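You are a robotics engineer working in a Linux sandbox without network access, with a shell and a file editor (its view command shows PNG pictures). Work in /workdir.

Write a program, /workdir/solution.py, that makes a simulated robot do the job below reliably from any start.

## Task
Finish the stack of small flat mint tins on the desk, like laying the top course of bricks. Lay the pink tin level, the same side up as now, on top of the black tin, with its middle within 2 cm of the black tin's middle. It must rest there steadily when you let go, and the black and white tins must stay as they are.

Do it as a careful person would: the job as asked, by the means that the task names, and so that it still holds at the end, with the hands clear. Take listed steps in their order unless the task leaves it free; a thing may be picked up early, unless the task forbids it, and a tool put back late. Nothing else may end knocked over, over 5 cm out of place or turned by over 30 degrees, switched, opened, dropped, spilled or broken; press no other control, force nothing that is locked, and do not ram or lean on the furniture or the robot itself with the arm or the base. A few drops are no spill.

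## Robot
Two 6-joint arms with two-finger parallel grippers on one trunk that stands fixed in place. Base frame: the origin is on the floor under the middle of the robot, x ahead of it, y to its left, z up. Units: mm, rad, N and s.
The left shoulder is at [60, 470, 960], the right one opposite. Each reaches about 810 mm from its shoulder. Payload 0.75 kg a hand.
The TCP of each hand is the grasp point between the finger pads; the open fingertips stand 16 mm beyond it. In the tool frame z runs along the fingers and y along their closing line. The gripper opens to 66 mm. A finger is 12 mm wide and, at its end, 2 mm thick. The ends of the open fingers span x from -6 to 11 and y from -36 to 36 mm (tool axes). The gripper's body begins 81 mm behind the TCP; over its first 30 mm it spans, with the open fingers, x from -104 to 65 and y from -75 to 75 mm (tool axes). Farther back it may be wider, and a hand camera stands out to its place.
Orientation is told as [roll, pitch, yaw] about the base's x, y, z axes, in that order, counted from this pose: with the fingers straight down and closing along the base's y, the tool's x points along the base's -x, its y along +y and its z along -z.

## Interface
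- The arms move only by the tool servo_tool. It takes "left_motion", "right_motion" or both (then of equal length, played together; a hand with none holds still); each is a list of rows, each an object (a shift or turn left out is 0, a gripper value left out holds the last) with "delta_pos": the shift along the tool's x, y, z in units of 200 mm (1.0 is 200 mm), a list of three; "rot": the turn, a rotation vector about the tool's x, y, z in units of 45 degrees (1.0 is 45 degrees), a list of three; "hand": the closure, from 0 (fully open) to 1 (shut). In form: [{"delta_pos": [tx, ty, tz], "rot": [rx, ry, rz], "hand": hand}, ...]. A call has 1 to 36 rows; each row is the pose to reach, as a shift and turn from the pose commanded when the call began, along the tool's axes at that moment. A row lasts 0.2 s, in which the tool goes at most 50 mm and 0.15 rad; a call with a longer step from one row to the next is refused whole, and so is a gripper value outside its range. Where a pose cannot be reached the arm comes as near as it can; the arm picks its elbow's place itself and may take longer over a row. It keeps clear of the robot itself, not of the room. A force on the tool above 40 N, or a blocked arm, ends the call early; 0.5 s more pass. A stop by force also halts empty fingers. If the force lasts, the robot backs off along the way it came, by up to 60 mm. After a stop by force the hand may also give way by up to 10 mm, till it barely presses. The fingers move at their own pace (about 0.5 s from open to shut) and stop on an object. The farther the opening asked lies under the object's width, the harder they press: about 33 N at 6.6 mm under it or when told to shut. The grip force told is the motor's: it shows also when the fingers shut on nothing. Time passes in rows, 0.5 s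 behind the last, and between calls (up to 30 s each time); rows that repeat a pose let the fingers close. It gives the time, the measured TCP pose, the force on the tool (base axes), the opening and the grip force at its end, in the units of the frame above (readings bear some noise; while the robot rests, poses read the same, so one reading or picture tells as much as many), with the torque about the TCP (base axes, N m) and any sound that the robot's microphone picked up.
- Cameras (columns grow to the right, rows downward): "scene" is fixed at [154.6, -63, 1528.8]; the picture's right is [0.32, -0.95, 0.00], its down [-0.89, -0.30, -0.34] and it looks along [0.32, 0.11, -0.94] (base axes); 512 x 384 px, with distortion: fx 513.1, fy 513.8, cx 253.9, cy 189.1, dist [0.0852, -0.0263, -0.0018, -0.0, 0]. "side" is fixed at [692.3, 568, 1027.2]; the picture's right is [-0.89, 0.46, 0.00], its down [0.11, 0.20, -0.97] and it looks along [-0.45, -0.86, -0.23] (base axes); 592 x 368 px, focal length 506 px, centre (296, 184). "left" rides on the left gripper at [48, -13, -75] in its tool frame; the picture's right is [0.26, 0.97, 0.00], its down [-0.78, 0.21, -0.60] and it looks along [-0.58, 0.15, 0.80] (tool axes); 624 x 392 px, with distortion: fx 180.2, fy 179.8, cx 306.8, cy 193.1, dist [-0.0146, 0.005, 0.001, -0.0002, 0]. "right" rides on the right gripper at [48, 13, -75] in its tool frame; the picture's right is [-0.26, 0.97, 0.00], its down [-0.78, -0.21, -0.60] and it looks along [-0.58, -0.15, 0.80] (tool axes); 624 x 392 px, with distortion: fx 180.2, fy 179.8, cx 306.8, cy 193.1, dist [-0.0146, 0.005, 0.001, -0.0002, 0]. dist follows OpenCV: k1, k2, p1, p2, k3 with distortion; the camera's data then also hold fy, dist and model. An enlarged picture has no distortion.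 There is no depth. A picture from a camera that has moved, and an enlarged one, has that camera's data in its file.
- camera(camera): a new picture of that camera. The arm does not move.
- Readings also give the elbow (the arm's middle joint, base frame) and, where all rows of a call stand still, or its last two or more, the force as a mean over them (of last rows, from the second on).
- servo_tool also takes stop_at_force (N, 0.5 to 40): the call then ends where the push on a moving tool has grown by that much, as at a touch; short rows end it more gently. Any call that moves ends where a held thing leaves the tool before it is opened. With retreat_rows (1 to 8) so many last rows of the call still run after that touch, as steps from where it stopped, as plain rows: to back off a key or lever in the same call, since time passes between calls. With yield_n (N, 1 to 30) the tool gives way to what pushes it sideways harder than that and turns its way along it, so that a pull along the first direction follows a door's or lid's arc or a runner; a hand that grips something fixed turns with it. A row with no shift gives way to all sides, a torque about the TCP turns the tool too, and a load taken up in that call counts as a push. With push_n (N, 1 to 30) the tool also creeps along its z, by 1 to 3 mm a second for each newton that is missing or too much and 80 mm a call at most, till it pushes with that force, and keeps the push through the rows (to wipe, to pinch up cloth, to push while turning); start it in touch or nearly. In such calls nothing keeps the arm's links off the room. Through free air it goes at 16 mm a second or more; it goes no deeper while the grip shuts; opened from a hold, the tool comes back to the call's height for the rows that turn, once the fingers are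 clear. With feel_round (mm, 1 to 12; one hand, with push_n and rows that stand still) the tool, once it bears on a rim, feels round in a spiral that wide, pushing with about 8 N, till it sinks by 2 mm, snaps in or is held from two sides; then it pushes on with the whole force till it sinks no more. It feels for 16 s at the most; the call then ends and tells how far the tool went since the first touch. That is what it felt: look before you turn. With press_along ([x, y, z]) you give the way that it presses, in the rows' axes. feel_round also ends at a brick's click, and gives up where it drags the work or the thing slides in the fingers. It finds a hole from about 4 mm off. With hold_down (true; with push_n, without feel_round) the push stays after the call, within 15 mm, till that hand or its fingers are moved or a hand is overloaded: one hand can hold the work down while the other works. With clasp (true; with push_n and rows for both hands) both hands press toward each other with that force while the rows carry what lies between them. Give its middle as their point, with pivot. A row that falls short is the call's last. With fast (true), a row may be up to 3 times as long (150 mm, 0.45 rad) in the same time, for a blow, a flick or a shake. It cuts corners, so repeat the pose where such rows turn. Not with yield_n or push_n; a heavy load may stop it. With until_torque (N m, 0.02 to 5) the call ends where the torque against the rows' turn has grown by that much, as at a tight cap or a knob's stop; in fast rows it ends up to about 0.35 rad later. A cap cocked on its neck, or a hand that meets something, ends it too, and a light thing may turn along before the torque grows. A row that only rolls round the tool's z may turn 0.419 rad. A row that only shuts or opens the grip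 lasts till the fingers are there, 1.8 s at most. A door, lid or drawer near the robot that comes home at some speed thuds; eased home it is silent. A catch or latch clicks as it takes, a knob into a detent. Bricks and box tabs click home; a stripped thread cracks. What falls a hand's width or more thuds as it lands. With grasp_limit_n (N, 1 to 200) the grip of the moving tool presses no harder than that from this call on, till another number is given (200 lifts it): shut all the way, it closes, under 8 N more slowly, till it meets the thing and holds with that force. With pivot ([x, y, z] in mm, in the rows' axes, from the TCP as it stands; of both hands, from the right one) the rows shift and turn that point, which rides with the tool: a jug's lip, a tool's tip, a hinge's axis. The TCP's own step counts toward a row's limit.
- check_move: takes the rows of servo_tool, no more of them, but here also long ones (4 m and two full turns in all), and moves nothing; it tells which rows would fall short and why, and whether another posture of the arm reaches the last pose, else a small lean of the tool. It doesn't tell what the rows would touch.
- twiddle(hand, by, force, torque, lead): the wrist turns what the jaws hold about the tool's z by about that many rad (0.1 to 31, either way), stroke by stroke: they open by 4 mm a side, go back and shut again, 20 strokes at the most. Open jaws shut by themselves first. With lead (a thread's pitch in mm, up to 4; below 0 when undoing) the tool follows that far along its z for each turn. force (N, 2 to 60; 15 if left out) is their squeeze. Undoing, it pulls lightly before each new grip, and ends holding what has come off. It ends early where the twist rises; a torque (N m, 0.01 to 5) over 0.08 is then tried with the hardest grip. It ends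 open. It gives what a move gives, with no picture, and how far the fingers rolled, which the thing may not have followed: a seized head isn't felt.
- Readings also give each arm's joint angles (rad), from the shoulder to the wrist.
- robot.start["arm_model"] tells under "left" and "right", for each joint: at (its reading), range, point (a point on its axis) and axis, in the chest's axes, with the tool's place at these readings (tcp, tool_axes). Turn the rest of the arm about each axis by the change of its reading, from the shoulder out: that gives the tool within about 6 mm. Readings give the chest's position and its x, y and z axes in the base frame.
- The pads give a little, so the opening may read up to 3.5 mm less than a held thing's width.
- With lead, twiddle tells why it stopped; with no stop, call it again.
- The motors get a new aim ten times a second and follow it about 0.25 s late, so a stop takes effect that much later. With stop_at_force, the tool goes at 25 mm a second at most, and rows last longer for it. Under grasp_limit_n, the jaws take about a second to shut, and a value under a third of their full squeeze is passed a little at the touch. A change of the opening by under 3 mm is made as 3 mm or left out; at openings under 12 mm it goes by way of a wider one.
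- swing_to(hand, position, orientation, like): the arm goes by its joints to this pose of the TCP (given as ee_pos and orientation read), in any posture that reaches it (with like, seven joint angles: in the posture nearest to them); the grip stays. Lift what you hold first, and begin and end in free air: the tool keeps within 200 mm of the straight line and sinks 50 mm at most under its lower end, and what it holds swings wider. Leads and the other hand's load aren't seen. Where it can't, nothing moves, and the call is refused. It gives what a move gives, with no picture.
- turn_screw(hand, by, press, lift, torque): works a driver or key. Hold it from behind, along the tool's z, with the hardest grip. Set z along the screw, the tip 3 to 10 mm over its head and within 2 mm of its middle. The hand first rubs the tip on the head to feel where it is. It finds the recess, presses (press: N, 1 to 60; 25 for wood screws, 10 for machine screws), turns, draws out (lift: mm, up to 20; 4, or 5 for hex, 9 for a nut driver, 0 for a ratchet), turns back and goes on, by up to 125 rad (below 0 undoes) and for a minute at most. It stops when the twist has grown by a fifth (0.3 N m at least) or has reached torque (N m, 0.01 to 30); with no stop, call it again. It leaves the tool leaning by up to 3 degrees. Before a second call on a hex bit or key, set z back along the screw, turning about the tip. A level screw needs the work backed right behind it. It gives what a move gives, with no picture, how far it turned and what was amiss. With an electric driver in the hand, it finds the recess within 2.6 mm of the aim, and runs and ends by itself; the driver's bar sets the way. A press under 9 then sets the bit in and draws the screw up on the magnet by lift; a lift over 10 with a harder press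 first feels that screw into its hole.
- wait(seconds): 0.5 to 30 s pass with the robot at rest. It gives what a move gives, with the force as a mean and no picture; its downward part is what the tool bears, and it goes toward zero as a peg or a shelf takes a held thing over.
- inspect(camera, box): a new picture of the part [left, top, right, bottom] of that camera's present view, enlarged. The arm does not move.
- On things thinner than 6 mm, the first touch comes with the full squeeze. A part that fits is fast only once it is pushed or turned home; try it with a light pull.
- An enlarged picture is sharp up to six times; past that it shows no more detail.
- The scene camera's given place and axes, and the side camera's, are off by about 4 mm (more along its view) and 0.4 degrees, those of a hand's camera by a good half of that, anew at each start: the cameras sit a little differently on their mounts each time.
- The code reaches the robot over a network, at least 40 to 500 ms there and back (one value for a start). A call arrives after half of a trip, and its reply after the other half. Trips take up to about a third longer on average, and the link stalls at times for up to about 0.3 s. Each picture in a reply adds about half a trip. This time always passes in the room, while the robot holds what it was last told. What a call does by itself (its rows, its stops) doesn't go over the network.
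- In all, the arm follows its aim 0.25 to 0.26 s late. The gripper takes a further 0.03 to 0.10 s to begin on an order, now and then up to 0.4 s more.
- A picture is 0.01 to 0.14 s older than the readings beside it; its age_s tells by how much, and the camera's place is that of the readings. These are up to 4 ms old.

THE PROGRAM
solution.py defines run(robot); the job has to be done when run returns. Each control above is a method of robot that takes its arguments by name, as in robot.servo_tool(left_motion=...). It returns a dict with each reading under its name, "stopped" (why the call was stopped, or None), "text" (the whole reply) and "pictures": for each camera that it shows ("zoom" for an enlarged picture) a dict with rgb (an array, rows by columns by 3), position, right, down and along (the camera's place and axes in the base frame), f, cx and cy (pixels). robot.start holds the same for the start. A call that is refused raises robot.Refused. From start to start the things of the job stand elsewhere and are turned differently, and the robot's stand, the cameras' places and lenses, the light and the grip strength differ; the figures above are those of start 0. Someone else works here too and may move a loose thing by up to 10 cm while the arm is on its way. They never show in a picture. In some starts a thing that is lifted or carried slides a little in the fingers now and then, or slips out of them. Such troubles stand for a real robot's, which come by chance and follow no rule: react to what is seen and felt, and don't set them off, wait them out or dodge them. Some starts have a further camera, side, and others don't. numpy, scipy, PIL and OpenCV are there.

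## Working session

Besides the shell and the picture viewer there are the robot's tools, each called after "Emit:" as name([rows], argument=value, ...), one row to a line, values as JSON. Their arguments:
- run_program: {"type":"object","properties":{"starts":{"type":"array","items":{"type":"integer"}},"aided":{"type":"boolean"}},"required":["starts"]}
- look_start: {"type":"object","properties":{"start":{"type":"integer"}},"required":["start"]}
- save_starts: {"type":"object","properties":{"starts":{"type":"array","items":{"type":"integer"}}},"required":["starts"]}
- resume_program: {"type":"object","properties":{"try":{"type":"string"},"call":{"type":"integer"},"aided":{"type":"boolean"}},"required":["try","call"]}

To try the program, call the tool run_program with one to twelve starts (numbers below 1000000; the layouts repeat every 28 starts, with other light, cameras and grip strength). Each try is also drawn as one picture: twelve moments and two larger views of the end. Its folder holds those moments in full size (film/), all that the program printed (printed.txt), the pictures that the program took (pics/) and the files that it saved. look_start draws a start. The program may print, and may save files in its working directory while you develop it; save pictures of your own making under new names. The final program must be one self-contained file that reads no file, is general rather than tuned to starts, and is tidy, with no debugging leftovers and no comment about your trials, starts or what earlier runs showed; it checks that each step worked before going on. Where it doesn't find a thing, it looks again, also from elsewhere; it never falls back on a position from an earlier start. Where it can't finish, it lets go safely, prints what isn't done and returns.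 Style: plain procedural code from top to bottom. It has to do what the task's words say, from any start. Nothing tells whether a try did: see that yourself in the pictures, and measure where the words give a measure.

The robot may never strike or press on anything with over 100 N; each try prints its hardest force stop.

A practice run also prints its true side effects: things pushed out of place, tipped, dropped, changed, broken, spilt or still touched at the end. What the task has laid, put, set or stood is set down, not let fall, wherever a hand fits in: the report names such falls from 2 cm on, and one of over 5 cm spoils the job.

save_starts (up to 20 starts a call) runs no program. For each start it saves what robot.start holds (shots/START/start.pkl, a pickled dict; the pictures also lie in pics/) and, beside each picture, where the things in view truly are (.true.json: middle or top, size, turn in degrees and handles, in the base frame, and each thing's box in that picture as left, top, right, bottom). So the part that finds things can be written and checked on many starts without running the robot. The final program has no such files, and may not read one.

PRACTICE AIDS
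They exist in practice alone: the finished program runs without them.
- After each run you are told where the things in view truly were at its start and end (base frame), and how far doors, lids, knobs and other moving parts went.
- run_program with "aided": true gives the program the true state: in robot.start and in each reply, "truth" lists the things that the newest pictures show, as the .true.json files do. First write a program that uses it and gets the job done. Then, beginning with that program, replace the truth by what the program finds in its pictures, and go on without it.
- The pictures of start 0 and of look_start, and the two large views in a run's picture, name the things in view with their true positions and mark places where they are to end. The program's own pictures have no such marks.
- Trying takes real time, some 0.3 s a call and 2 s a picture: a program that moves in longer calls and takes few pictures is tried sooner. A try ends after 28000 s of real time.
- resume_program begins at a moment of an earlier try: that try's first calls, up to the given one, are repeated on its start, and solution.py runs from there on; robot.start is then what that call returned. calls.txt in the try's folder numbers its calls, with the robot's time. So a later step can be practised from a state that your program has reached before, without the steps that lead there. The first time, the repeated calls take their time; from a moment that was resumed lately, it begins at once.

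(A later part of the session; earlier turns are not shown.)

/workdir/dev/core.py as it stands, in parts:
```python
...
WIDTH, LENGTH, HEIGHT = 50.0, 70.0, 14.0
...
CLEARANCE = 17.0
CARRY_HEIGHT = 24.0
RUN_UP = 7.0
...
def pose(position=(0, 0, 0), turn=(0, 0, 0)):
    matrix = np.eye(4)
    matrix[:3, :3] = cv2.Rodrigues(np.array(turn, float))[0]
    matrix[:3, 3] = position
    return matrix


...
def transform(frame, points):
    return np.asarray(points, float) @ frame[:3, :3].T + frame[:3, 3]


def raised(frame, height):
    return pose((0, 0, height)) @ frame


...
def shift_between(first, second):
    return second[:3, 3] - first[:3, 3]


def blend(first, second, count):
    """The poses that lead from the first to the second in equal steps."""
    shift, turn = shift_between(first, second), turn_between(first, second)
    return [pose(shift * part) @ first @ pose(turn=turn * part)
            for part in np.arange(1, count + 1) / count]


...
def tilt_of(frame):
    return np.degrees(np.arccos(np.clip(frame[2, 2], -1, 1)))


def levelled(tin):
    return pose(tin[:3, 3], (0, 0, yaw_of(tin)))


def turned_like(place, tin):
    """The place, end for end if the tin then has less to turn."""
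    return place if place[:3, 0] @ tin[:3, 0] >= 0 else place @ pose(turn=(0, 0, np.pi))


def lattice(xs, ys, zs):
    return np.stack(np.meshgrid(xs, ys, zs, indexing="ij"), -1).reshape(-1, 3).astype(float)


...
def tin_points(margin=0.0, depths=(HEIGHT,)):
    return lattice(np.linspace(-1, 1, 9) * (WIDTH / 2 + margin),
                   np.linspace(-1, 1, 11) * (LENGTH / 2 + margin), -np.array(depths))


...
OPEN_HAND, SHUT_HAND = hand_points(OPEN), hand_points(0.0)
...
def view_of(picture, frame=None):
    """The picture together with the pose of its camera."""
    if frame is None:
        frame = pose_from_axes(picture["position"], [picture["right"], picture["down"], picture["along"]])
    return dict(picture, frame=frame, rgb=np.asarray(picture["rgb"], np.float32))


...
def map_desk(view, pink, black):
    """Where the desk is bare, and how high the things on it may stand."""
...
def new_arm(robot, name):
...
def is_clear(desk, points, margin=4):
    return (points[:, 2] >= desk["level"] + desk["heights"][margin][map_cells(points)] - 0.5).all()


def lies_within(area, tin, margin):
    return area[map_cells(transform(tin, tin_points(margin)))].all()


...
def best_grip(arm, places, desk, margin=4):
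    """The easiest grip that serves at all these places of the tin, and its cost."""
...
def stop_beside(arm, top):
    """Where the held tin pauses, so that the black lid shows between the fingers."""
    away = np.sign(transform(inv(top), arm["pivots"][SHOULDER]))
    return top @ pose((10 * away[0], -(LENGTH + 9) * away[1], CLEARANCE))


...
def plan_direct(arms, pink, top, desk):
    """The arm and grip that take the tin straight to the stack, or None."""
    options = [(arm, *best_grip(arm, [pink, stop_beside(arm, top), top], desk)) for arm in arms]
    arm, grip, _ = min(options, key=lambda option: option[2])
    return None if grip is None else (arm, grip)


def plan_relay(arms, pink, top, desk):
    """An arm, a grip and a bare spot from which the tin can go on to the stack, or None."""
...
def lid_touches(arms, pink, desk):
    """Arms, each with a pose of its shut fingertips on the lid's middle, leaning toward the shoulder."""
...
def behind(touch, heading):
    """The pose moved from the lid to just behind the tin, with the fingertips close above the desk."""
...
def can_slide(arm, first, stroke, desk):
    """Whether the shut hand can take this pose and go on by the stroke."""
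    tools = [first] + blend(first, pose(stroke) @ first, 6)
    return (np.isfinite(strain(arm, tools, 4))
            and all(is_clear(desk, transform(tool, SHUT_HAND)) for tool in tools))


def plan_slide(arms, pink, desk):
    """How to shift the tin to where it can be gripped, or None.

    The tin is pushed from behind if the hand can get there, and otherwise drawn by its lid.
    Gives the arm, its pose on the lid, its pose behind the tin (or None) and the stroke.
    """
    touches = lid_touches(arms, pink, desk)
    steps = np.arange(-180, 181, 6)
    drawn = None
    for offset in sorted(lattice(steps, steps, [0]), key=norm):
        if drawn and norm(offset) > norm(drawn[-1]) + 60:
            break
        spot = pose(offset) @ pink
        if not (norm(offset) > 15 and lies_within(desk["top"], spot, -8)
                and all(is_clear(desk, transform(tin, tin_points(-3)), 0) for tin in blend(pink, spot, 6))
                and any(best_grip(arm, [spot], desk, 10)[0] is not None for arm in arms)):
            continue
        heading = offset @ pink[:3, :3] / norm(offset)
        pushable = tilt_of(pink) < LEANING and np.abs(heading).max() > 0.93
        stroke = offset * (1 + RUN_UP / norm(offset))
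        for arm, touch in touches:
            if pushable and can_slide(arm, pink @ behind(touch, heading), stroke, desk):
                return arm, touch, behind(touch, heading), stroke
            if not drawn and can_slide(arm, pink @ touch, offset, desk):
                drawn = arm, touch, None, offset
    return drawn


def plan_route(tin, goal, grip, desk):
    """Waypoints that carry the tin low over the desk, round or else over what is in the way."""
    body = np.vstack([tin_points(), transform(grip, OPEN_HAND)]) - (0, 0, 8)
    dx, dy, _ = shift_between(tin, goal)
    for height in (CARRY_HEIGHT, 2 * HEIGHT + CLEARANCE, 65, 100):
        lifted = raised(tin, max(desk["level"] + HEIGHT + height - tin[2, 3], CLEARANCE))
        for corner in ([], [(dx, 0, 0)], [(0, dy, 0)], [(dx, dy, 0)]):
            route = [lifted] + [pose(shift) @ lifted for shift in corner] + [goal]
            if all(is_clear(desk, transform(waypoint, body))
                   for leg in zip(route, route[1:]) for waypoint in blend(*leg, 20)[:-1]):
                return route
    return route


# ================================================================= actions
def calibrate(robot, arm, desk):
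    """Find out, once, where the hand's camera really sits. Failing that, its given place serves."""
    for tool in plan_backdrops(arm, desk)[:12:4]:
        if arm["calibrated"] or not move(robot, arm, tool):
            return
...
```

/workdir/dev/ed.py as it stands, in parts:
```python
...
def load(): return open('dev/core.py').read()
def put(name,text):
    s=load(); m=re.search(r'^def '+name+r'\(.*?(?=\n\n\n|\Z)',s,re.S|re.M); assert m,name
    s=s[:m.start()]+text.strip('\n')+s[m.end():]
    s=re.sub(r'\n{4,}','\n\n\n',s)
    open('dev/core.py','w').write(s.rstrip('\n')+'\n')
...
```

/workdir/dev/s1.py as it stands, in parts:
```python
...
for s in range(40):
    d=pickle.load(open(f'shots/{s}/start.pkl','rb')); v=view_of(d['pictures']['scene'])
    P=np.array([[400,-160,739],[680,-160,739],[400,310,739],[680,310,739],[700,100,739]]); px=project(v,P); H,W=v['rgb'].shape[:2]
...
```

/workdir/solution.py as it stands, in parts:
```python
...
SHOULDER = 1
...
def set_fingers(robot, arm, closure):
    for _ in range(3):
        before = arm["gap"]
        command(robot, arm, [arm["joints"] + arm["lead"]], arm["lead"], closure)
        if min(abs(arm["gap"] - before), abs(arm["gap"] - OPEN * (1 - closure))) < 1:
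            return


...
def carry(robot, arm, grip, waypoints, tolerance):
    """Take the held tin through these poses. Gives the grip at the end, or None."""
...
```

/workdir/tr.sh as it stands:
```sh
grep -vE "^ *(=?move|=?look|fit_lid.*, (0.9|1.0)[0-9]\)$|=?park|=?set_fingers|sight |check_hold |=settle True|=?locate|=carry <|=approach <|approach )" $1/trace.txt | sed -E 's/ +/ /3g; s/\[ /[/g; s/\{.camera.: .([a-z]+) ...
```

```bash
cd /workdir && cp dev/core.py dev/core_v4.py && cat dev/ed.py dev/x_drop.py mk.sh && cat dev/wrap.py | head -120; cat dev/replay.py | head -60
```

```text
import re
def load(): return open('dev/core.py').read()
def put(name,text):
    s=load(); m=re.search(r'^def '+name+r'\(.*?(?=\n\n\n|\Z)',s,re.S|re.M); assert m,name
    s=s[:m.start()]+text.strip('\n')+s[m.end():]
    s=re.sub(r'\n{4,}','\n\n\n',s)
    open('dev/core.py','w').write(s.rstrip('\n')+'\n')
def sub(a,b,n=1):
    s=load(); assert s.count(a)==n,(a,s.count(a)); open('dev/core.py','w').write(s.replace(a,b))

_pd = put_down; _once = []
def put_down(robot, arm, grip, place):
    if not _once and place[2, 3] > 752:
        _once.append(1)
        x = [t['centre'] for t in robot.start['truth'] if t['name'] == 'mint tin'][0]
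        dx, dy, yaw = _CASES[int(round(abs(robot.start['left_ee_pos'][0]) * 10)) % len(_CASES)]
        away = np.sign(transform(inv(place), arm["pivots"][SHOULDER]))
        print('dev drop', dx, dy, yaw)
        carry(robot, arm, grip, [place @ pose((dx * -away[0], dy * -away[1], CLEARANCE), (0, 0, np.radians(yaw)))], 3.0)
        set_fingers(robot, arm, 0.0)
        return False
    return _pd(robot, arm, grip, place)
_CASES = [(5, 52, 0), (5, 25, 0), (3, 40, 0), (34, 15, 25)]
cat dev/core.py dev/wrap.py $1 > solution.py && python -c "import solution"


# ---- dev wrapper
import pickle as _pk, traceback as _tb, time as _time
np.set_printoptions(precision=1, suppress=True, linewidth=220)
_T = []; _L = []; _S = {'depth': 0, 'n': 0, 'clock': 0}
def _fmt(v):
    if isinstance(v, np.ndarray) and v.shape == (4, 4):
        R = v[:3, :3]
        if R[2, 2] < 0: R = R @ FINGERS_DOWN[:3, :3]
        return f"<{v[:3,3]} {np.degrees(Rotation.from_matrix(R).as_euler('xyz'))}>"
    if isinstance(v, dict): return v.get('name', '{}')
    if isinstance(v, (tuple, list)): return '(' + ', '.join(_fmt(x) for x in v) + ')'
    if isinstance(v, _Spy): return ''
    if isinstance(v, float): return f'{v:.2f}'
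    return str(v)[:80]
def _log(*a): _T.append('  ' * _S['depth'] + ' '.join(str(x) for x in a))
def _trace(name):
    f = globals()[name]
    def g(*a, **k):
        _log(name, *[_fmt(x) for x in a]); i = len(_T); _S['depth'] += 1; t = _time.process_time()
        try: r = f(*a, **k)
        finally: _S['depth'] -= 1
        extra = f' [{_time.process_time()-t:.1f}s]' if name.startswith('plan') else ''
        if name == 'sight' and r is not None: extra = f" skew {np.degrees(turn_between(np.eye(4), a[1]['skew']))} tips {transform(inv(r) @ tool_of(a[1]), FINGERTIPS)}"
        if name == 'check_hold' and r is not None: extra = f" tips {transform(r, FINGERTIPS)} tin {_fmt(tool_of(a[1]) @ inv(r))}"
        if len(_T) == i: _T[-1] += ' -> ' + _fmt(r) + extra
        else: _log('=' + name, _fmt(r) + extra)
        return r
    globals()[name] = g
class _Spy:
    def __init__(s, r): s.r = r; s.start = r.start; s.Refused = r.Refused; _L.append(('start', {}, r.start))
    def __getattr__(s, name):
        def call(**k):
            _S['n'] += 1
            try: r = getattr(s.r, name)(**k)
            except s.r.Refused as e:
                _log('#REFUSED', name, e); raise
            _L.append((name, k, r))
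            if 'left_ee_pos' in r:
                for h in ('left', 'right'):
                    if h + '_motion' in k or k.get('hand') == h:
                        _log(f"#{_S['n']} t{r['clock']} {h[0]} rows {len(k.get(h+'_motion', []))} at {r[h+'_ee_pos']} {np.degrees(r[h+'_orientation'])} F {r[h+'_force']} gap {r[h+'_finger_gap']}/{r[h+'_grasp_force']}", r['stopped'] or '', [l for l in r['text'].splitlines() if 'sound' in l.lower()] or '')
            else:
                tr = [(t['centre'], t['yaw']) for t in r.get('truth', []) if t['name'] == 'mint tin']
                _log(f"#{_S['n']} {name} {k}", tr[:2] or '')
            return r
        return call
for _n in '''survey locate plan_direct plan_relay plan_slide plan_route plan_push approach pick check_hold carry let_go put_down transfer slide sight look touch_down settle move park set_fingers fit_camera_mount fit_lid calibrate scout rescue'''.split():
    if _n in globals(): _trace(_n)
_run = run
def run(robot):
    try: _run(_Spy(robot))
    except Exception:
        _log(_tb.format_exc()); print(_tb.format_exc()[-600:])
    finally:
        open('trace.txt', 'w').write('\n'.join(_T) + '\n')
        _pk.dump(_L, open('log.pkl', 'wb'))
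import pickle,os,sys,glob,numpy as np
class Replay:
    class Refused(Exception): pass
    def __init__(s,L): s.L=L; s.n=0; s.start=L[0][2]
    def __getattr__(s,name):
        def call(**k):
            s.n+=1; assert s.L[s.n][0]==name,(s.n,name); return s.L[s.n][2]
        return call
def harvest(run):
    out=run+'/fits.pkl'
    if not os.path.exists(out):
        L=pickle.load(open(run+'/log.pkl','rb')); src=open(run+'/solution.py').read()
        G={'print':lambda *a:None}; exec(src.replace("open('trace.txt', 'w')","open('/dev/null','w')").replace("_pk.dump(_L, open('log.pkl', 'wb'))","pass"),G); R=Replay(L); rec=[]
        for name in ('find_lid','fit_camera_mount','map_desk'):
            def mk(name,f):
                def g(view,*a):
                    r=f(view,*a); n=R.n
                    if name=='map_desk': n=max(i for i in range(n+1) if L[i][0]=='camera' and L[i][1]['camera']=='scene')
                    rec.append((name,n,view['frame'].copy(),a,None if name=='map_desk' else r)); return r
                return g
            G[name]=mk(name,G[name])
        G['run'](R)
        pickle.dump([(name,n,list(L[n][2]['pictures'].values())[0],fr,a,r,L[n][2].get('truth')) for name,n,fr,a,r in rec],open(out,'wb'))
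    return pickle.load(open(out,'rb'))
if __name__=='__main__':
    from multiprocessing import Pool
    def h(r): return len(harvest(r))
    print(Pool(2).map(h,sys.argv[1:]))
```

```bash
cd /workdir && export OMP_NUM_THREADS=1 && cat > dev/e30.py <<'EOF'
exec(open('dev/ed.py').read())
put('plan_slide','''
def plan_slide(arms, pink, desk):
    """How to shift the tin to where it lies flat and can be gripped, or None.

    The tin is pushed from behind if the hand can get there, and otherwise drawn by its lid.
    Gives the arm, its pose on the lid, its pose behind the tin (or None) and the stroke.
    """
    touches = lid_touches(arms, pink, desk)
    flat = raised(levelled(pink), desk["level"] + HEIGHT - pink[2, 3])
    core = tin_points(-3, (HEIGHT / 2,))
    steps = np.arange(-180, 181, 6)
    drawn = None
    for offset in sorted(lattice(steps, steps, [0]), key=norm):
        if drawn and norm(offset) > norm(drawn[-1]) + 60:
            break
        spot = pose(offset) @ flat
        way = blend(pink, pose(offset) @ pink, 6) + [spot]
        if not (norm(offset) > 15 and lies_within(desk["top"], spot, -8)
                and all(is_clear(desk, transform(tin, core), 0) for tin in way)
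                and any(best_grip(arm, [spot], desk, 10)[0] is not None for arm in arms)):
            continue
        heading = offset @ pink[:3, :3] / norm(offset)
        stroke = offset * (1 + RUN_UP / norm(offset))
        for arm, touch in touches:
            if np.abs(heading[:2]).max() > 0.93 and can_slide(arm, pink @ behind(touch, heading), stroke, desk):
                return arm, touch, behind(touch, heading), stroke
            if not drawn and can_slide(arm, pink @ touch, offset, desk):
                drawn = arm, touch, None, offset
    return drawn
''')
put('plan_route','''
def plan_route(tin, goal, grip, desk):
    """Waypoints that carry the tin low and, as far as can be, over the flat desk."""
    body = np.vstack([tin_points(), transform(grip, OPEN_HAND)]) - (0, 0, 8)
    flat = desk["top"] & (desk["heights"][4] == 0)
    dx, dy, _ = shift_between(tin, goal)
    detours = [[], [(dx, 0, 0)], [(0, dy, 0)], [(dx, dy, 0)]]
    detours += [[(x, y, 0) for y in ys] for x in dx * np.arange(1, 8) / 8 for ys in ([dy], [0, dy])]
    options = []
    for height, corners in product((CARRY_HEIGHT, 2 * HEIGHT + CLEARANCE, 65, 100), detours):
        lifted = raised(tin, max(desk["level"] + HEIGHT + height - tin[2, 3], CLEARANCE))
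        route = [lifted] + [pose(shift) @ lifted for shift in corners] + [goal]
        steps = [step for leg in zip(route, route[1:])
                 for step in blend(*leg, 1 + int(norm(shift_between(*leg)) / 8))][:-1]
        bumps = sum(not is_clear(desk, transform(step, body)) for step in steps)
        overhangs = sum(not lies_within(flat, step, 0) for step in steps)
        options.append((bumps, height + len(steps) + 4 * len(corners) + 6 * overhangs, route))
    return min(options, key=lambda option: option[:2])[2]
''')
EOF
python dev/e30.py && cat dev/k8.py | head -50
```

```text
import sys,glob,pickle,time,numpy as np,cv2
sys.path.insert(0,'dev'); import core as C
from scipy.spatial.transform import Rotation
np.set_printoptions(precision=0,suppress=True,linewidth=200)
class R: pass
for name,n,pic,fr,a,r,tr in pickle.load(open('runs/013_start113/fits.pkl','rb')):
    if name=='find_lid' and n>254:
        t=C.find_lid(C.view_of(pic,fr),*a); print(n,a[0],None if t is None else (t[:3,3],np.degrees(Rotation.from_matrix(t[:3,:3]).as_euler('xyz')),round(C.fit_lid(C.view_of(pic,fr),a[0],t,True)[1],2)))
for run in ['009_start7']:
    L=pickle.load(open(f'runs/{run}/log.pkl','rb')); r=R(); r.start=L[0][2]
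    arms=[C.new_arm(r,h) for h in ('left','right')]
    name,n,pic,fr,a,_,tr=[x for x in pickle.load(open(f'runs/{run}/fits.pkl','rb')) if x[0]=='map_desk'][0]
    pink,black=a; d=C.map_desk(C.view_of(pic,fr),*a); top=C.raised(black,14); worst=0
    print(run,black[:3,3],'y from 310 to -130')
    for x in range(700,399,-20):
        row=''
        for y in range(310,-131,-20):
            p=pink.copy(); p[:2,3]=x,y
            if not C.is_clear(d,C.transform(p,C.tin_points()),0): row+='#'; continue
            if any(C.best_grip(m,[p],d)[0] is not None for m in arms): row+='.'; continue
            t=time.time(); s=C.plan_slide(arms,p,d); worst=max(worst,time.time()-t)
            row+='X' if s is None else 'd' if s[2] is None else 'p'
        print(x,row)
    print('worst',worst)
```

```bash
cd /workdir && export OMP_NUM_THREADS=1 && timeout 500 python dev/replay.py runs/016_* && cat > dev/k9.py <<'EOF'
import sys,glob,pickle,time,numpy as np,cv2
sys.path.insert(0,'dev'); import core as C
from scipy.spatial.transform import Rotation
np.set_printoptions(precision=0,suppress=True,linewidth=200)
class R: pass
def f(v): return f"{v[:3,3]}"
for run in sys.argv[1:]:
    L=pickle.load(open(f'{run}/log.pkl','rb')); r=R(); r.start=L[0][2]
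    arms=[C.new_arm(r,h) for h in ('left','right')]
    print(run)
    for name,n,pic,fr,a,_,tr in [x for x in pickle.load(open(f'{run}/fits.pkl','rb')) if x[0]=='map_desk']:
        pink,black=a; d=C.map_desk(C.view_of(pic,fr),*a); top=C.turned_like(C.raised(black,14),pink)
        if C.norm(C.shift_between(pink,top))<12: continue
        t=time.time()
        if p:=C.plan_direct(arms,pink,top,d):
            print('  direct',p[0]['name'],*[f(w) for w in C.plan_route(pink,C.stop_beside(p[0],top),p[1],d)],round(time.time()-t,1))
        elif p:=C.plan_relay(arms,pink,top,d):
            print('  relay',p[0]['name'],*[f(w) for w in C.plan_route(pink,C.raised(p[2],24),p[1],d)],round(time.time()-t,1))
        elif p:=C.plan_slide(arms,pink,d):
            print('  slide',p[0]['name'],f(pink),round(C.tilt_of(pink)),'push' if p[2] is not None else 'drag',p[3],round(time.time()-t,1))
        else: print('  none',f(pink),round(C.tilt_of(pink)))
EOF
timeout 500 python dev/k9.py runs/016_*
```

```text
[36, 35, 32, 32, 25, 45, 36, 25, 29, 31, 36, 32]
runs/016_start117
  slide left [602. 160. 745.] 0 push [-25.   0.   0.] 0.0
  relay left [525. 117. 769.] [459.   0. 769.] 0.3
  direct right [459.  -2. 769.] [520. -17. 790.] 0.1
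runs/016_start123
  relay left [587. 130. 771.] [457.  -4. 771.] 0.7
  relay left [504. 185. 771.] [457.  -4. 771.] 0.4
  direct right [454.  -5. 771.] [518. -22. 792.] 0.2
runs/016_start141
  slide right [544. -63. 732.] 0 push [ 20. -55.   0.] 0.2
  direct right [ 565. -111.  777.] [529.  -9. 777.] [469.  -9. 777.] 0.2
  direct right [ 562. -111.  777.] [527.  -9. 777.] [469.  -9. 777.] 0.2
  slide right [528. -74. 745.] 42 push [-7. 61.  0.] 0.2
runs/016_start145
  relay left [605. 163. 758.] [443. -45. 758.] 0.5
  direct right [441. -47. 758.] [461. -14. 758.] [521. -14. 779.] 0.1
runs/016_start169
  slide right [545. -59. 741.] 0 push [ 20. -55.   0.] 0.2
  direct right [ 562. -105.  786.] [539.  -5. 786.] [470.  -5. 786.] 0.2
runs/016_start173
  slide left [599. 168. 736.] 0 push [-25.   0.   0.] 0.0
  relay left [582. 168. 760.] [454.   8. 760.] 0.4
  direct right [453.   4. 760.] [516.  -9. 781.] 0.1
  direct right [445.  62. 760.] [516.  -9. 781.] 0.2
runs/016_start49
  relay left [520. 209. 765.] [461.   6. 765.] 0.5
  relay left [453. 191. 765.] [461.   6. 765.] 0.4
  direct right [461.   6. 765.] [523. -11. 786.] 0.1
runs/016_start51
  direct right [503.  10. 759.] [473. -11. 780.] 0.1
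  direct right [499.  10. 758.] [473. -11. 779.] 0.1
runs/016_start54
  relay left [535.  89. 756.] [460.  13. 756.] 0.4
  direct right [436.  12. 756.] [522.  -4. 777.] 0.1
runs/016_start64
  relay left [533.  37. 773.] [455.   4. 773.] 0.3
  direct right [453.   5. 773.] [517. -13. 794.] 0.1
runs/016_start68
  relay left [549.  30. 769.] [416.   7. 769.] 0.4
  relay left [517. 122. 769.] [416.   7. 769.] 0.4
  direct right [418.  10. 769.] [478. -11. 790.] 0.1
runs/016_start73
  relay left [550. 110. 769.] [443. -44. 769.] 0.5
  direct right [443. -42. 769.] [453. -13. 769.] [521. -13. 790.] 0.1
```

```bash
cd /workdir && export OMP_NUM_THREADS=1 && sh mk.sh && sed -n 60,68p runs/016_start141/calls.txt | cut -c1-120
```

```text
60 123.8 s inspect
61 127.0 s servo_tool
62 130.2 s servo_tool
63 135.6 s servo_tool
64 137.6 s servo_tool
65 137.9 s camera
66 139.1 s inspect
67 141.1 s inspect
68 141.7 s camera
```

Emit:
resume_program(try="016_start141", call=64, aided=true)

```text
start 141: the program ran to its end; ended at 400 s after 131 calls; force stops 0; side effects: none; picture: runs/017_start141/film.png
truly, at the start (base frame, mm): mint tin middle [545.0, -66.0, 732.0], turned 180.0 degrees; mint tin middle [480.0, -90.0, 746.0], turned 180.0 degrees; mint tin middle [480.0, -90.0, 732.0], turned 180.0 degrees; portable speaker volume dial middle [640.0, -19.0, 796.0], turned to 0.0 degrees (shut 0.0, open 180.0); portable speaker middle [680.0, -15.0, 754.0], turned -175.0 degrees
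truly, at the end (base frame, mm): mint tin middle [479.0, -89.0, 760.0], turned -176.0 degrees; mint tin middle [477.0, -91.0, 746.0], turned -176.0 degrees; mint tin middle [480.0, -90.0, 732.0], turned -179.0 degrees
truly, parts that move: portable speaker volume dial turns from 0 (shut) to 180 (open) degrees: 0 at the start, 0 to 0 on the way, 0 at the end; hair clip jaw turns from 0 (shut) to 30 (open) degrees: -0 at the start, -0 to -0 on the way, -0 at the end; portable speaker power button slides from 0 (shut) to 2 (open) mm: -0 at the start, -0 to -0 on the way, -0 at the end; laptop lid turns from 0 (shut) to 115 (open) degrees: -0 at the start, -0 to -0 on the way, -0 at the end
Done: the pink tin lies on the black tin.
```

```bash
cd /workdir && sh tr.sh runs/017_start141 170 | grep -v fit_lid | head -130
```

```text
#1 camera left [([523.0, -69.0, 747.0], -174.0), ([479.0, -90.0, 746.0], -179.0)]
#2 camera right [([523.0, -69.0, 747.0], -174.0), ([479.0, -90.0, 746.0], -179.0)]
survey  (left, right) None
  #3 camera scene [([523.0, -69.0, 747.0], -174.0), ([479.0, -90.0, 746.0], -179.0)]
    #4 inspect scene [([523.0, -69.0, 747.0], -174.0), ([479.0, -90.0, 746.0], -179.0)]
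    #5 inspect scene [([523.0, -69.0, 747.0], -174.0), ([479.0, -90.0, 746.0], -179.0)]
  #6 camera scene [([523.0, -69.0, 747.0], -174.0), ([479.0, -90.0, 746.0], -179.0)]
    #7 inspect scene [([523.0, -69.0, 747.0], -174.0), ([479.0, -90.0, 746.0], -179.0)]
    #8 inspect scene [([523.0, -69.0, 747.0], -174.0), ([479.0, -90.0, 746.0], -179.0)]
  scout  (left, right) pink
      #9 t151.3 l rows 23 at [519.0, 192.3, 946.3] [-0.1 34.6 89.6] F [-16.9, 7.3, -0.4] gap 65.9/0.0 
    #10 camera left [([523.0, -69.0, 747.0], -174.0), ([479.0, -90.0, 746.0], -179.0)]
      #11 inspect left [([523.0, -69.0, 747.0], -174.0), ([479.0, -90.0, 746.0], -179.0)]
      #12 inspect left [([523.0, -69.0, 747.0], -174.0), ([479.0, -90.0, 746.0], -179.0)]
      #13 inspect left [([523.0, -69.0, 747.0], -174.0), ([479.0, -90.0, 746.0], -179.0)]
        #14 t161.9 l rows 23 at [299.0, 399.5, 1003.0] [-0.7 -1.1 0.6] F [12.4, -3.6, 2.6] gap 65.9/0.0 
      #15 t167.1 r rows 22 at [518.5, -192.2, 950.7] [0.7 34.5 -89.3] F [-16.4, -6.2, -1.1] gap 65.7/0.2 
    #16 camera right [([523.0, -69.0, 747.0], -174.0), ([479.0, -90.0, 746.0], -179.0)]
      #17 inspect right [([523.0, -69.0, 747.0], -174.0), ([479.0, -90.0, 746.0], -179.0)]
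        #18 t175.0 r rows 23 at [297.5, -398.5, 1005.2] [1.1 -1. -0.5] F [11.3, 4.8, 1.7] gap 65.7/0.0 
  =scout <[529.8 -68.3 750.2] [-1.1 -42.4 -176. ]>
=survey (<[530.9 -68.8 744.8] [-1.1 -42.4 -176. ]>, <[477.9 -87.7 746.5] [0. 0. -178.9]>, {})
plan_direct (left, right) <[530.9 -68.8 744.8] [-1.1 -42.4 -176. ]> <[477.9 -87.7 760.5] [0. 0. -178.9]> {} -> None [0.0s]
plan_relay (left, right) <[530.9 -68.8 744.8] [-1.1 -42.4 -176. ]> <[477.9 -87.7 760.5] [0. 0. -178.9]> {} -> None [0.0s]
plan_slide (left, right) <[530.9 -68.8 744.8] [-1.1 -42.4 -176. ]> {} -> (right, <[13.4 6.3 6.6] [63. 11.5 99.9]>, <[1.3 58.9 10. ] [63. 11.5 99.9]>, [-13.5 60.8 0. ]) [0
slide  right <[13.4 6.3 6.6] [63. 11.5 99.9]> <[1.3 58.9 10. ] [63. 11.5 99.9]> [-13.5 60.8 0. ] <[530.9 -68.8 744.8] [-1.1 -42.4 -176. ]> {}
    calibrate  right {}
        #19 t181.3 r rows 26 at [479.0, -14.3, 777.5] [-1. 33.6 -90.5] F [-17.3, -14.3, 5.4] gap 65.7/0.1 
      #20 inspect right [([523.0, -69.0, 747.0], -174.0), ([479.0, -90.0, 746.0], -179.0)]
      fit_camera_mount {} 65.70 -> <[50.7 13.5 -76.4] [-36.6 -0. 104.8]>
    =calibrate None
      #21 t184.8 r rows 11 at [525.0, -77.4, 896.3] [19.3 15.8 -87.4] F [2.3, 0.8, -6.6] gap 65.7/0.1 
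      #22 t187.6 r rows 10 at [525.5, -75.0, 834.1] [19.6 16. -87.3] F [-1.9, -1.7, 3.8] gap 65.7/0.1 
        #23 inspect right [([523.0, -69.0, 747.0], -174.0), ([479.0, -90.0, 746.0], -179.0)]
    =sight <[526.8 -68.2 753.4] [-1.1 -42.4 -176. ]> skew [0.8 -0.7 -0.1] tips [42.8 -0.1 52.1]
      #24 t190.3 r rows 7 at [522.3, -74.8, 803.0] [20.3 16.4 -87.2] F [4.3, 2.4, 5.4] gap 65.7/0.0 
        #25 inspect right [([523.0, -69.0, 747.0], -174.0), ([479.0, -90.0, 746.0], -179.0)]
    =sight <[526.3 -68. 751.9] [-1.1 -42.4 -176. ]> skew [0.6 -0.7 0.1] tips [24.5 -0.4 27.5]
    #26 t192.7 r rows 4 at [521.7, -74.1, 801.6] [20.4 16.7 -86.8] F [2.9, 3.1, 3.9] gap 0.0/25.7 
    #27 t195.7 r rows 11 at [536.0, -125.6, 797.2] [20. 16.7 -87.2] F [16.4, 12.6, -6.3] gap 0.0/25.8 
  settle  right <[535.4 -126.6 773.4] [19.5 15.9 -87.2]> 5.00 3.00
      #28 t198.3 r rows 9 at [534.8, -127.4, 775.3] [20.1 16.5 -87. ] F [3.6, 2.9, 5.3] gap 0.0/25.9 
  settle  right <[535.4 -126.6 759.4] [19.5 15.9 -87.2]> 3.00 2.50
      #29 t201.1 r rows 10 at [536.9, -127.0, 759.2] [20.5 16.4 -86.9] F [-12.5, -7.5, 5.9] gap 0.0/25.8 
    #30 t207.1 r rows 26 at [522.4, -66.0, 758.2] [20.2 16.3 -86.9] F [-14.2, -14.4, 4.3] gap 0.0/25.9 
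=slide True
survey  (left, right) <[477.9 -87.7 746.5] [0. 0. -178.9]>
      #31 t210.9 r rows 15 at [520.2, -66.2, 879.2] [20.3 16.4 -87.1] F [-0.6, -1.6, -7.8] gap 0.0/26.1 
      #32 t216.2 r rows 23 at [301.2, -399.9, 1005.8] [1.8 -0.7 0.3] F [11.3, 4.7, 2.3] gap 0.0/25.9 
      #33 t218.2 r rows 4 at [300.9, -400.4, 1005.7] [1.8 -0.7 0.2] F [8.7, 3.1, 1.3] gap 65.7/0.0 
  #34 camera scene [([529.0, -44.0, 732.0], -175.0), ([478.0, -90.0, 746.0], -177.0)]
    #35 inspect scene [([529.0, -44.0, 732.0], -175.0), ([478.0, -90.0, 746.0], -177.0)]
    #36 inspect scene [([529.0, -44.0, 732.0], -175.0), ([478.0, -90.0, 746.0], -177.0)]
=survey (<[528.4 -40.8 732.7] [0. 0. -175.3]>, <[476.5 -87.6 746.7] [0. 0. -176.7]>, {})
plan_direct (left, right) <[528.4 -40.8 732.7] [0. 0. -175.3]> <[476.5 -87.6 760.7] [0. 0. -176.7]> {} -> None [0.0s]
plan_relay (left, right) <[528.4 -40.8 732.7] [0. 0. -175.3]> <[476.5 -87.6 760.7] [0. 0. -176.7]> {} -> None [0.0s]
plan_slide (left, right) <[528.4 -40.8 732.7] [0. 0. -175.3]> {} -> (right, <[5.4 6.5 13.8] [19. 16.6 88.1]>, <[-5.3 56. 7.4] [19. 16.6 88.1]>, [-7.7 30.8 0. ]) [0.0s]
slide  right <[5.4 6.5 13.8] [19. 16.6 88.1]> <[-5.3 56. 7.4] [19. 16.6 88.1]> [-7.7 30.8 0. ] <[528.4 -40.8 732.7] [0. 0. -175.3]> {}
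    calibrate  right {} -> None
      #37 t226.7 r rows 24 at [519.9, -52.6, 869.1] [17.9 15.9 -87.3] F [-16.1, -15.4, 0.0] gap 65.7/0.0 
      #38 t229.3 r rows 9 at [524.3, -45.0, 821.0] [19.7 17.1 -87. ] F [0.3, -1.1, 4.1] gap 65.7/0.2 
        #39 inspect right [([529.0, -44.0, 732.0], -175.0), ([478.0, -90.0, 746.0], -177.0)]
    =sight <[526.5 -43. 738.7] [0. 0. -175.3]> skew [2.4 -0.6 -1.9] tips [-2.4 -4.8 68.2]
      #40 t232.0 r rows 7 at [522.9, -49.4, 788.7] [20.8 18. -88.8] F [4.2, 2.0, 5.7] gap 65.7/0.1 
        #41 inspect right [([529.0, -44.0, 732.0], -175.0), ([478.0, -90.0, 746.0], -177.0)]
    =sight <[528.8 -43.1 739.6] [0. 0. -175.3]> skew [1.1 -0.4 -2.4] tips [0.9 -0.9 36. ]
    #42 t234.5 r rows 4 at [522.2, -48.5, 787.5] [21. 18.2 -88.6] F [1.7, 2.0, 4.0] gap 0.0/23.4 
    #43 t237.4 r rows 11 at [538.3, -97.0, 785.1] [19.3 17.8 -89.6] F [15.9, 13.9, -7.5] gap 0.0/23.5 
  settle  right <[538.7 -98.5 761. ] [19. 16.6 -87.2]> 5.00 3.00
      #44 t240.0 r rows 9 at [537.3, -99.9, 761.3] [19. 17.8 -89.7] F [-1.9, -0.3, 5.3] gap 0.0/23.3 
  settle  right <[538.7 -98.5 747. ] [19. 16.6 -87.2]> 3.00 2.50
      #45 t242.6 r rows 9 at [541.8, -98.6, 747.8] [19.8 17.6 -89.3] F [-14.4, -10.9, 4.8] gap 0.0/23.0 
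      #46 t244.6 r rows 6 at [538.2, -98.4, 745.7] [19.8 17.8 -89.4] F [17.6, 12.8, -8.7] gap 0.0/22.9 
    #47 t248.4 r rows 15 at [530.9, -69.3, 747.6] [19.3 17.9 -89.5] F [-12.1, -12.2, 4.3] gap 0.0/23.4 
=slide True
survey  (left, right) <[476.5 -87.6 746.7] [0. 0. -176.7]>
      #48 t252.4 r rows 16 at [529.7, -67.7, 879.4] [19.1 18. -89.5] F [-1.4, -1.0, -8.2] gap 0.0/23.4 
      #49 t258.0 r rows 24 at [299.5, -400.3, 1005.7] [2.3 -1. -2.5] F [12.1, 3.1, 2.6] gap 0.0/23.8 
      #50 t260.0 r rows 4 at [299.1, -400.5, 1005.7] [2.3 -1. -2.5] F [9.1, 3.5, 0.0] gap 65.7/0.0 
  #51 camera scene [([527.0, -21.0, 732.0], -171.0), ([478.0, -90.0, 746.0], -177.0)]
    #52 inspect scene [([527.0, -21.0, 732.0], -171.0), ([478.0, -90.0, 746.0], -177.0)]
    #53 inspect scene [([527.0, -21.0, 732.0], -171.0), ([478.0, -90.0, 746.0], -177.0)]
=survey (<[525.7 -18. 732.7] [0. 0. -170.9]>, <[476.5 -87.6 746.7] [0. 0. -176.7]>, {})
plan_direct (left, right) <[525.7 -18. 732.7] [0. 0. -170.9]> <[476.5 -87.6 760.7] [0. 0. -176.7]> {} -> None [0.0s]
plan_relay (left, right) <[525.7 -18. 732.7] [0. 0. -170.9]> <[476.5 -87.6 760.7] [0. 0. -176.7]> {} -> (left, <[0. -11.2 5.5] [0. 35. -90.]>, <[420.5 8.4 732.7] [0. 0. -
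transfer  left <[0. -11.2 5.5] [0. 35. -90.]> <[525.7 -18. 732.7] [0. 0. -170.9]> <[420.5 8.4 732.7] [0. 0. -176.7]> {}
  plan_route <[525.7 -18. 732.7] [0. 0. -170.9]> <[420.5 8.4 756.7] [0. 0. -176.7]> <[0. -11.2 5.5] [0. 35. -90.]> {} -> (<[525.7 -18. 756.7] [0. 0. -170.9]>, <[512.6 8.4
  pick  left <[525.7 -18. 732.7] [0. 0. -170.9]> <[0. -11.2 5.5] [0. 35. -90.]> {}
      calibrate  left {}
          #54 t268.8 l rows 24 at [494.5, 70.6, 783.3] [1.4 34.3 90.4] F [-16.0, 10.8, 6.2] gap 65.9/0.0 
        #55 inspect left [([527.0, -21.0, 732.0], -171.0), ([478.0, -90.0, 746.0], -177.0)]
        fit_camera_mount {} 65.90 -> <[47.4 -10.8 -71.7] [-36.5 0.2 75.2]>
      =calibrate None
        #56 t272.3 l rows 11 at [525.2, -4.7, 875.8] [-0.1 34.6 99. ] F [-23.6, 19.2, 0.3] gap 65.9/0.1 
        #57 t275.1 l rows 10 at [524.0, -8.1, 812.6] [-0.2 34.8 99. ] F [-1.3, 1.9, 4.5] gap 65.9/0.0 
          #58 inspect left [([527.0, -21.0, 732.0], -171.0), ([478.0, -90.0, 746.0], -177.0)]
      =sight <[523.8 -24.9 734.2] [0. 0. -170.9]> skew [0.8 3.6 -2.2] tips [-2.7 -4.2 67.4]
        #59 t277.9 l rows 8 at [522.4, -12.5, 774.9] [-0.5 31.5 96.6] F [-25.6, 21.5, 5.0] gap 65.9/0.0 
          #60 inspect left [([527.0, -21.0, 732.0], -171.0), ([478.0, -90.0, 746.0], -177.0)]
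      =sight <[525. -23.8 734.9] [-0. 0. -170.9]> skew [1. 3.8 -1.9] tips [1. 0.6 29.3]
      #61 t280.6 l rows 7 at [523.5, -13.0, 762.4] [-0.5 31.2 96.6] F [-11.5, 10.7, 4.1] gap 65.9/0.0 
        #62 inspect left [([527.0, -21.0, 732.0], -171.0), ([478.0, -90.0, 746.0], -177.0)]
    =sight <[524.9 -22.9 734.4] [-0. 0. -170.9]> skew [0.7 3.7 -1.9] tips [-0.1 1.6 16.7]
      #63 t283.7 l rows 9 at [524.0, -13.6, 742.5] [-0.8 31.7 97. ] F [7.4, -6.7, 3.8] gap 65.9/0.1 
        #64 inspect left [([527.0, -21.0, 732.0], -171.0), ([478.0, -90.0, 746.0], -177.0)]
    =sight <[524.8 -21.9 733.5] [-0. 0. -170.9]> skew [0.9 3.4 -2.2] tips [-0.7 2.6 -3. ]
      #65 t285.9 l rows 5 at [521.4, -9.1, 734.9] [0. 31.3 97. ] F [6.9, -7.0, 2.3] gap 65.9/0.0 
        #66 inspect left [([527.0, -21.0, 732.0], -171.0), ([478.0, -90.0, 746.0], -177.0)]
    =sight <[524.8 -22. 734.4] [0. 0. -170.9]> skew [0.7 3.4 -2.1] tips [1.4 -1.7 -11.1]
      #67 t288.3 l rows 6 at [521.2, -8.6, 734.9] [-0.2 31. 96.5] F [21.0, -16.9, -10.4] gap 65.9/0.1 
        #68 inspect left [([527.0, -21.0, 732.0], -171.0), ([478.0, -90.0, 746.0], -177.0)]
    =sight <[524.5 -21.9 733.7] [0. 0. -170.9]> skew [0.6 3.4 -2. ] tips [1.5 -2.4 -10.9]
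      #69 t290.7 l rows 6 at [523.7, -10.7, 741.0] [-0.8 31.6 96.8] F [26.8, -22.6, -10.6] gap 65.9/0.0 
        #70 inspect left [([527.0, -21.0, 732.0], -171.0), ([478.0, -90.0, 746.0], -177.0)]
    =sight <[524.4 -22.5 734.2] [0. 0. -170.9]> skew [0.9 3.3 -2.2] tips [-1. -0.1 -4.6]
      #71 t292.9 l rows 4 at [522.9, -11.0, 741.2] [-0.5 31.8 97.2] F [18.3, -14.1, -3.9] gap 48.8/33.5 
      #72 t294.6 l rows 4 at [522.9, -11.0, 741.2] [-0.5 31.8 97.2] F [18.3, -13.7, -4.3] gap 48.8/33.1 
  =pick <[524.4 -22.5 734.2] [0. 0. -170.9]>
  carry  left <[0. -11.2 5.5] [0. 35. -90.]> (<[524.4 -22.5 758.2] [0. 0. -170.9]>, <[511.3 3.9 758.2] [0. 0. -170.9]>, <[419.2 3.9 758.2] [0. 0. -176.7]>) 7.00
    settle  left <[522.6 -11.4 763.7] [0. 35. 99.1]> 12.00 7.00
        #73 t296.6 l rows 6 at [521.6, -9.5, 760.8] [-0.2 31.1 96.7] F [18.4, -16.1, -9.5] gap 48.8/33.1 
        #74 inspect left [([525.0, -20.0, 752.0], -172.0), ([477.0, -90.0, 746.0], -177.0)]
    =check_hold <[-0.1 -11.3 7.7] [0.6 33.8 -89.5]> tips [-0.1 -0.3 -4.3] tin <[522.4 -21.3 752.7] [0.6 0.1 -171.2]>
    settle  left <[509.6 15.1 765.9] [0.6 33.8 99.6]> 12.00 7.00
        #75 t299.2 l rows 7 at [511.8, 14.5, 769.5] [-0.3 31.2 96.7] F [23.9, -17.9, -9.6] gap 48.8/32.8 
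        #76 inspect left [([516.0, 5.0, 760.0], -171.0), ([477.0, -90.0, 746.0], -177.0)]
    =check_hold <[-0.3 -11.4 7.7] [1.2 34. -89.3]> tips [-0.1 -0.4 -4.2] tin <[513. 3.5 761.2] [0.4 0.7 -170.9]>
    settle  left <[418.8 15.3 765.9] [1.2 34. 94. ]> 12.00 7.00
        #77 t303.0 l rows 12 at [420.9, 15.2, 767.0] [0. 30.7 91.3] F [16.1, -15.2, -9.2] gap 48.6/31.8 
        #78 inspect left [([425.0, 5.0, 754.0], -176.0), ([477.0, -90.0, 746.0], -177.0)]
```

View /workdir/runs/017_start141/film.png

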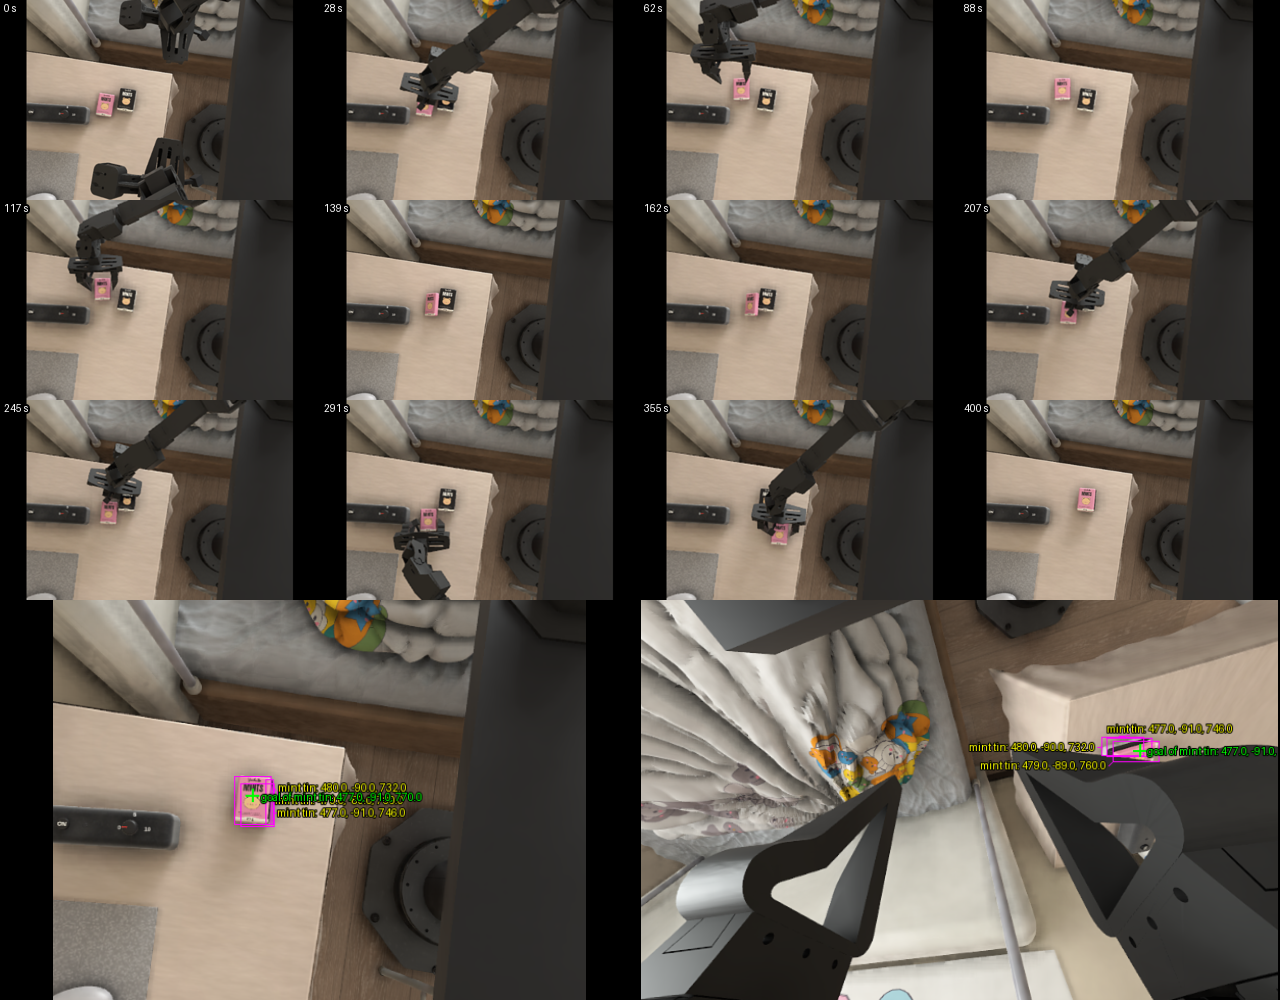

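```bash
cd /workdir && export OMP_NUM_THREADS=1 && python - <<'EOF'
import pickle
m={}
for s in (0,2,3,4,7,8):
    st=pickle.load(open(f'shots/{s}/start.pkl','rb')); print(s,st['left_ee_pos'])
    m[round(st['left_ee_pos'][0]+st['left_ee_pos'][1],1)]=s
cases=dict(zip(m,[(33,0,0),(-33,5,0),(43,10,0),(-43,0,0),(-36,40,0),(47,0,0)]))
open('dev/x_drop2.py','w').write('''
_pd = put_down; _once = []
def put_down(robot, arm, grip, place):
    if not _once and place[1, 3] < -70:
        _once.append(1)
        key = robot.start['left_ee_pos'][0] + robot.start['left_ee_pos'][1]
        dx, dy, yaw = _CASES[min(_CASES, key=lambda k: abs(k - key))]
        away = np.sign(transform(inv(place), arm["pivots"][SHOULDER]))
        print('dev drop', dx, dy, yaw)
        carry(robot, arm, grip, [place @ pose((dx * -away[0], dy * -away[1], CLEARANCE), (0, 0, np.radians(yaw)))], 3.0)
        set_fingers(robot, arm, 0.0)
        return False
    return _pd(robot, arm, grip, place)
_CASES = '''+repr(cases)+'\n')
EOF
sh mk.sh dev/x_drop2.py && tail -2 solution.py
```

```text
0 [382.5, 169.1, 960.2]
2 [335.0, 113.8, 1024.1]
3 [376.2, 183.4, 1002.7]
4 [434.8, 212.5, 954.9]
7 [392.1, 143.7, 969.0]
8 [412.7, 180.0, 946.3]
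    return _pd(robot, arm, grip, place)
_CASES = {551.6: (33, 0, 0), 448.8: (-33, 5, 0), 559.6: (43, 10, 0), 647.3: (-43, 0, 0), 535.8: (-36, 40, 0), 592.7: (47, 0, 0)}
```

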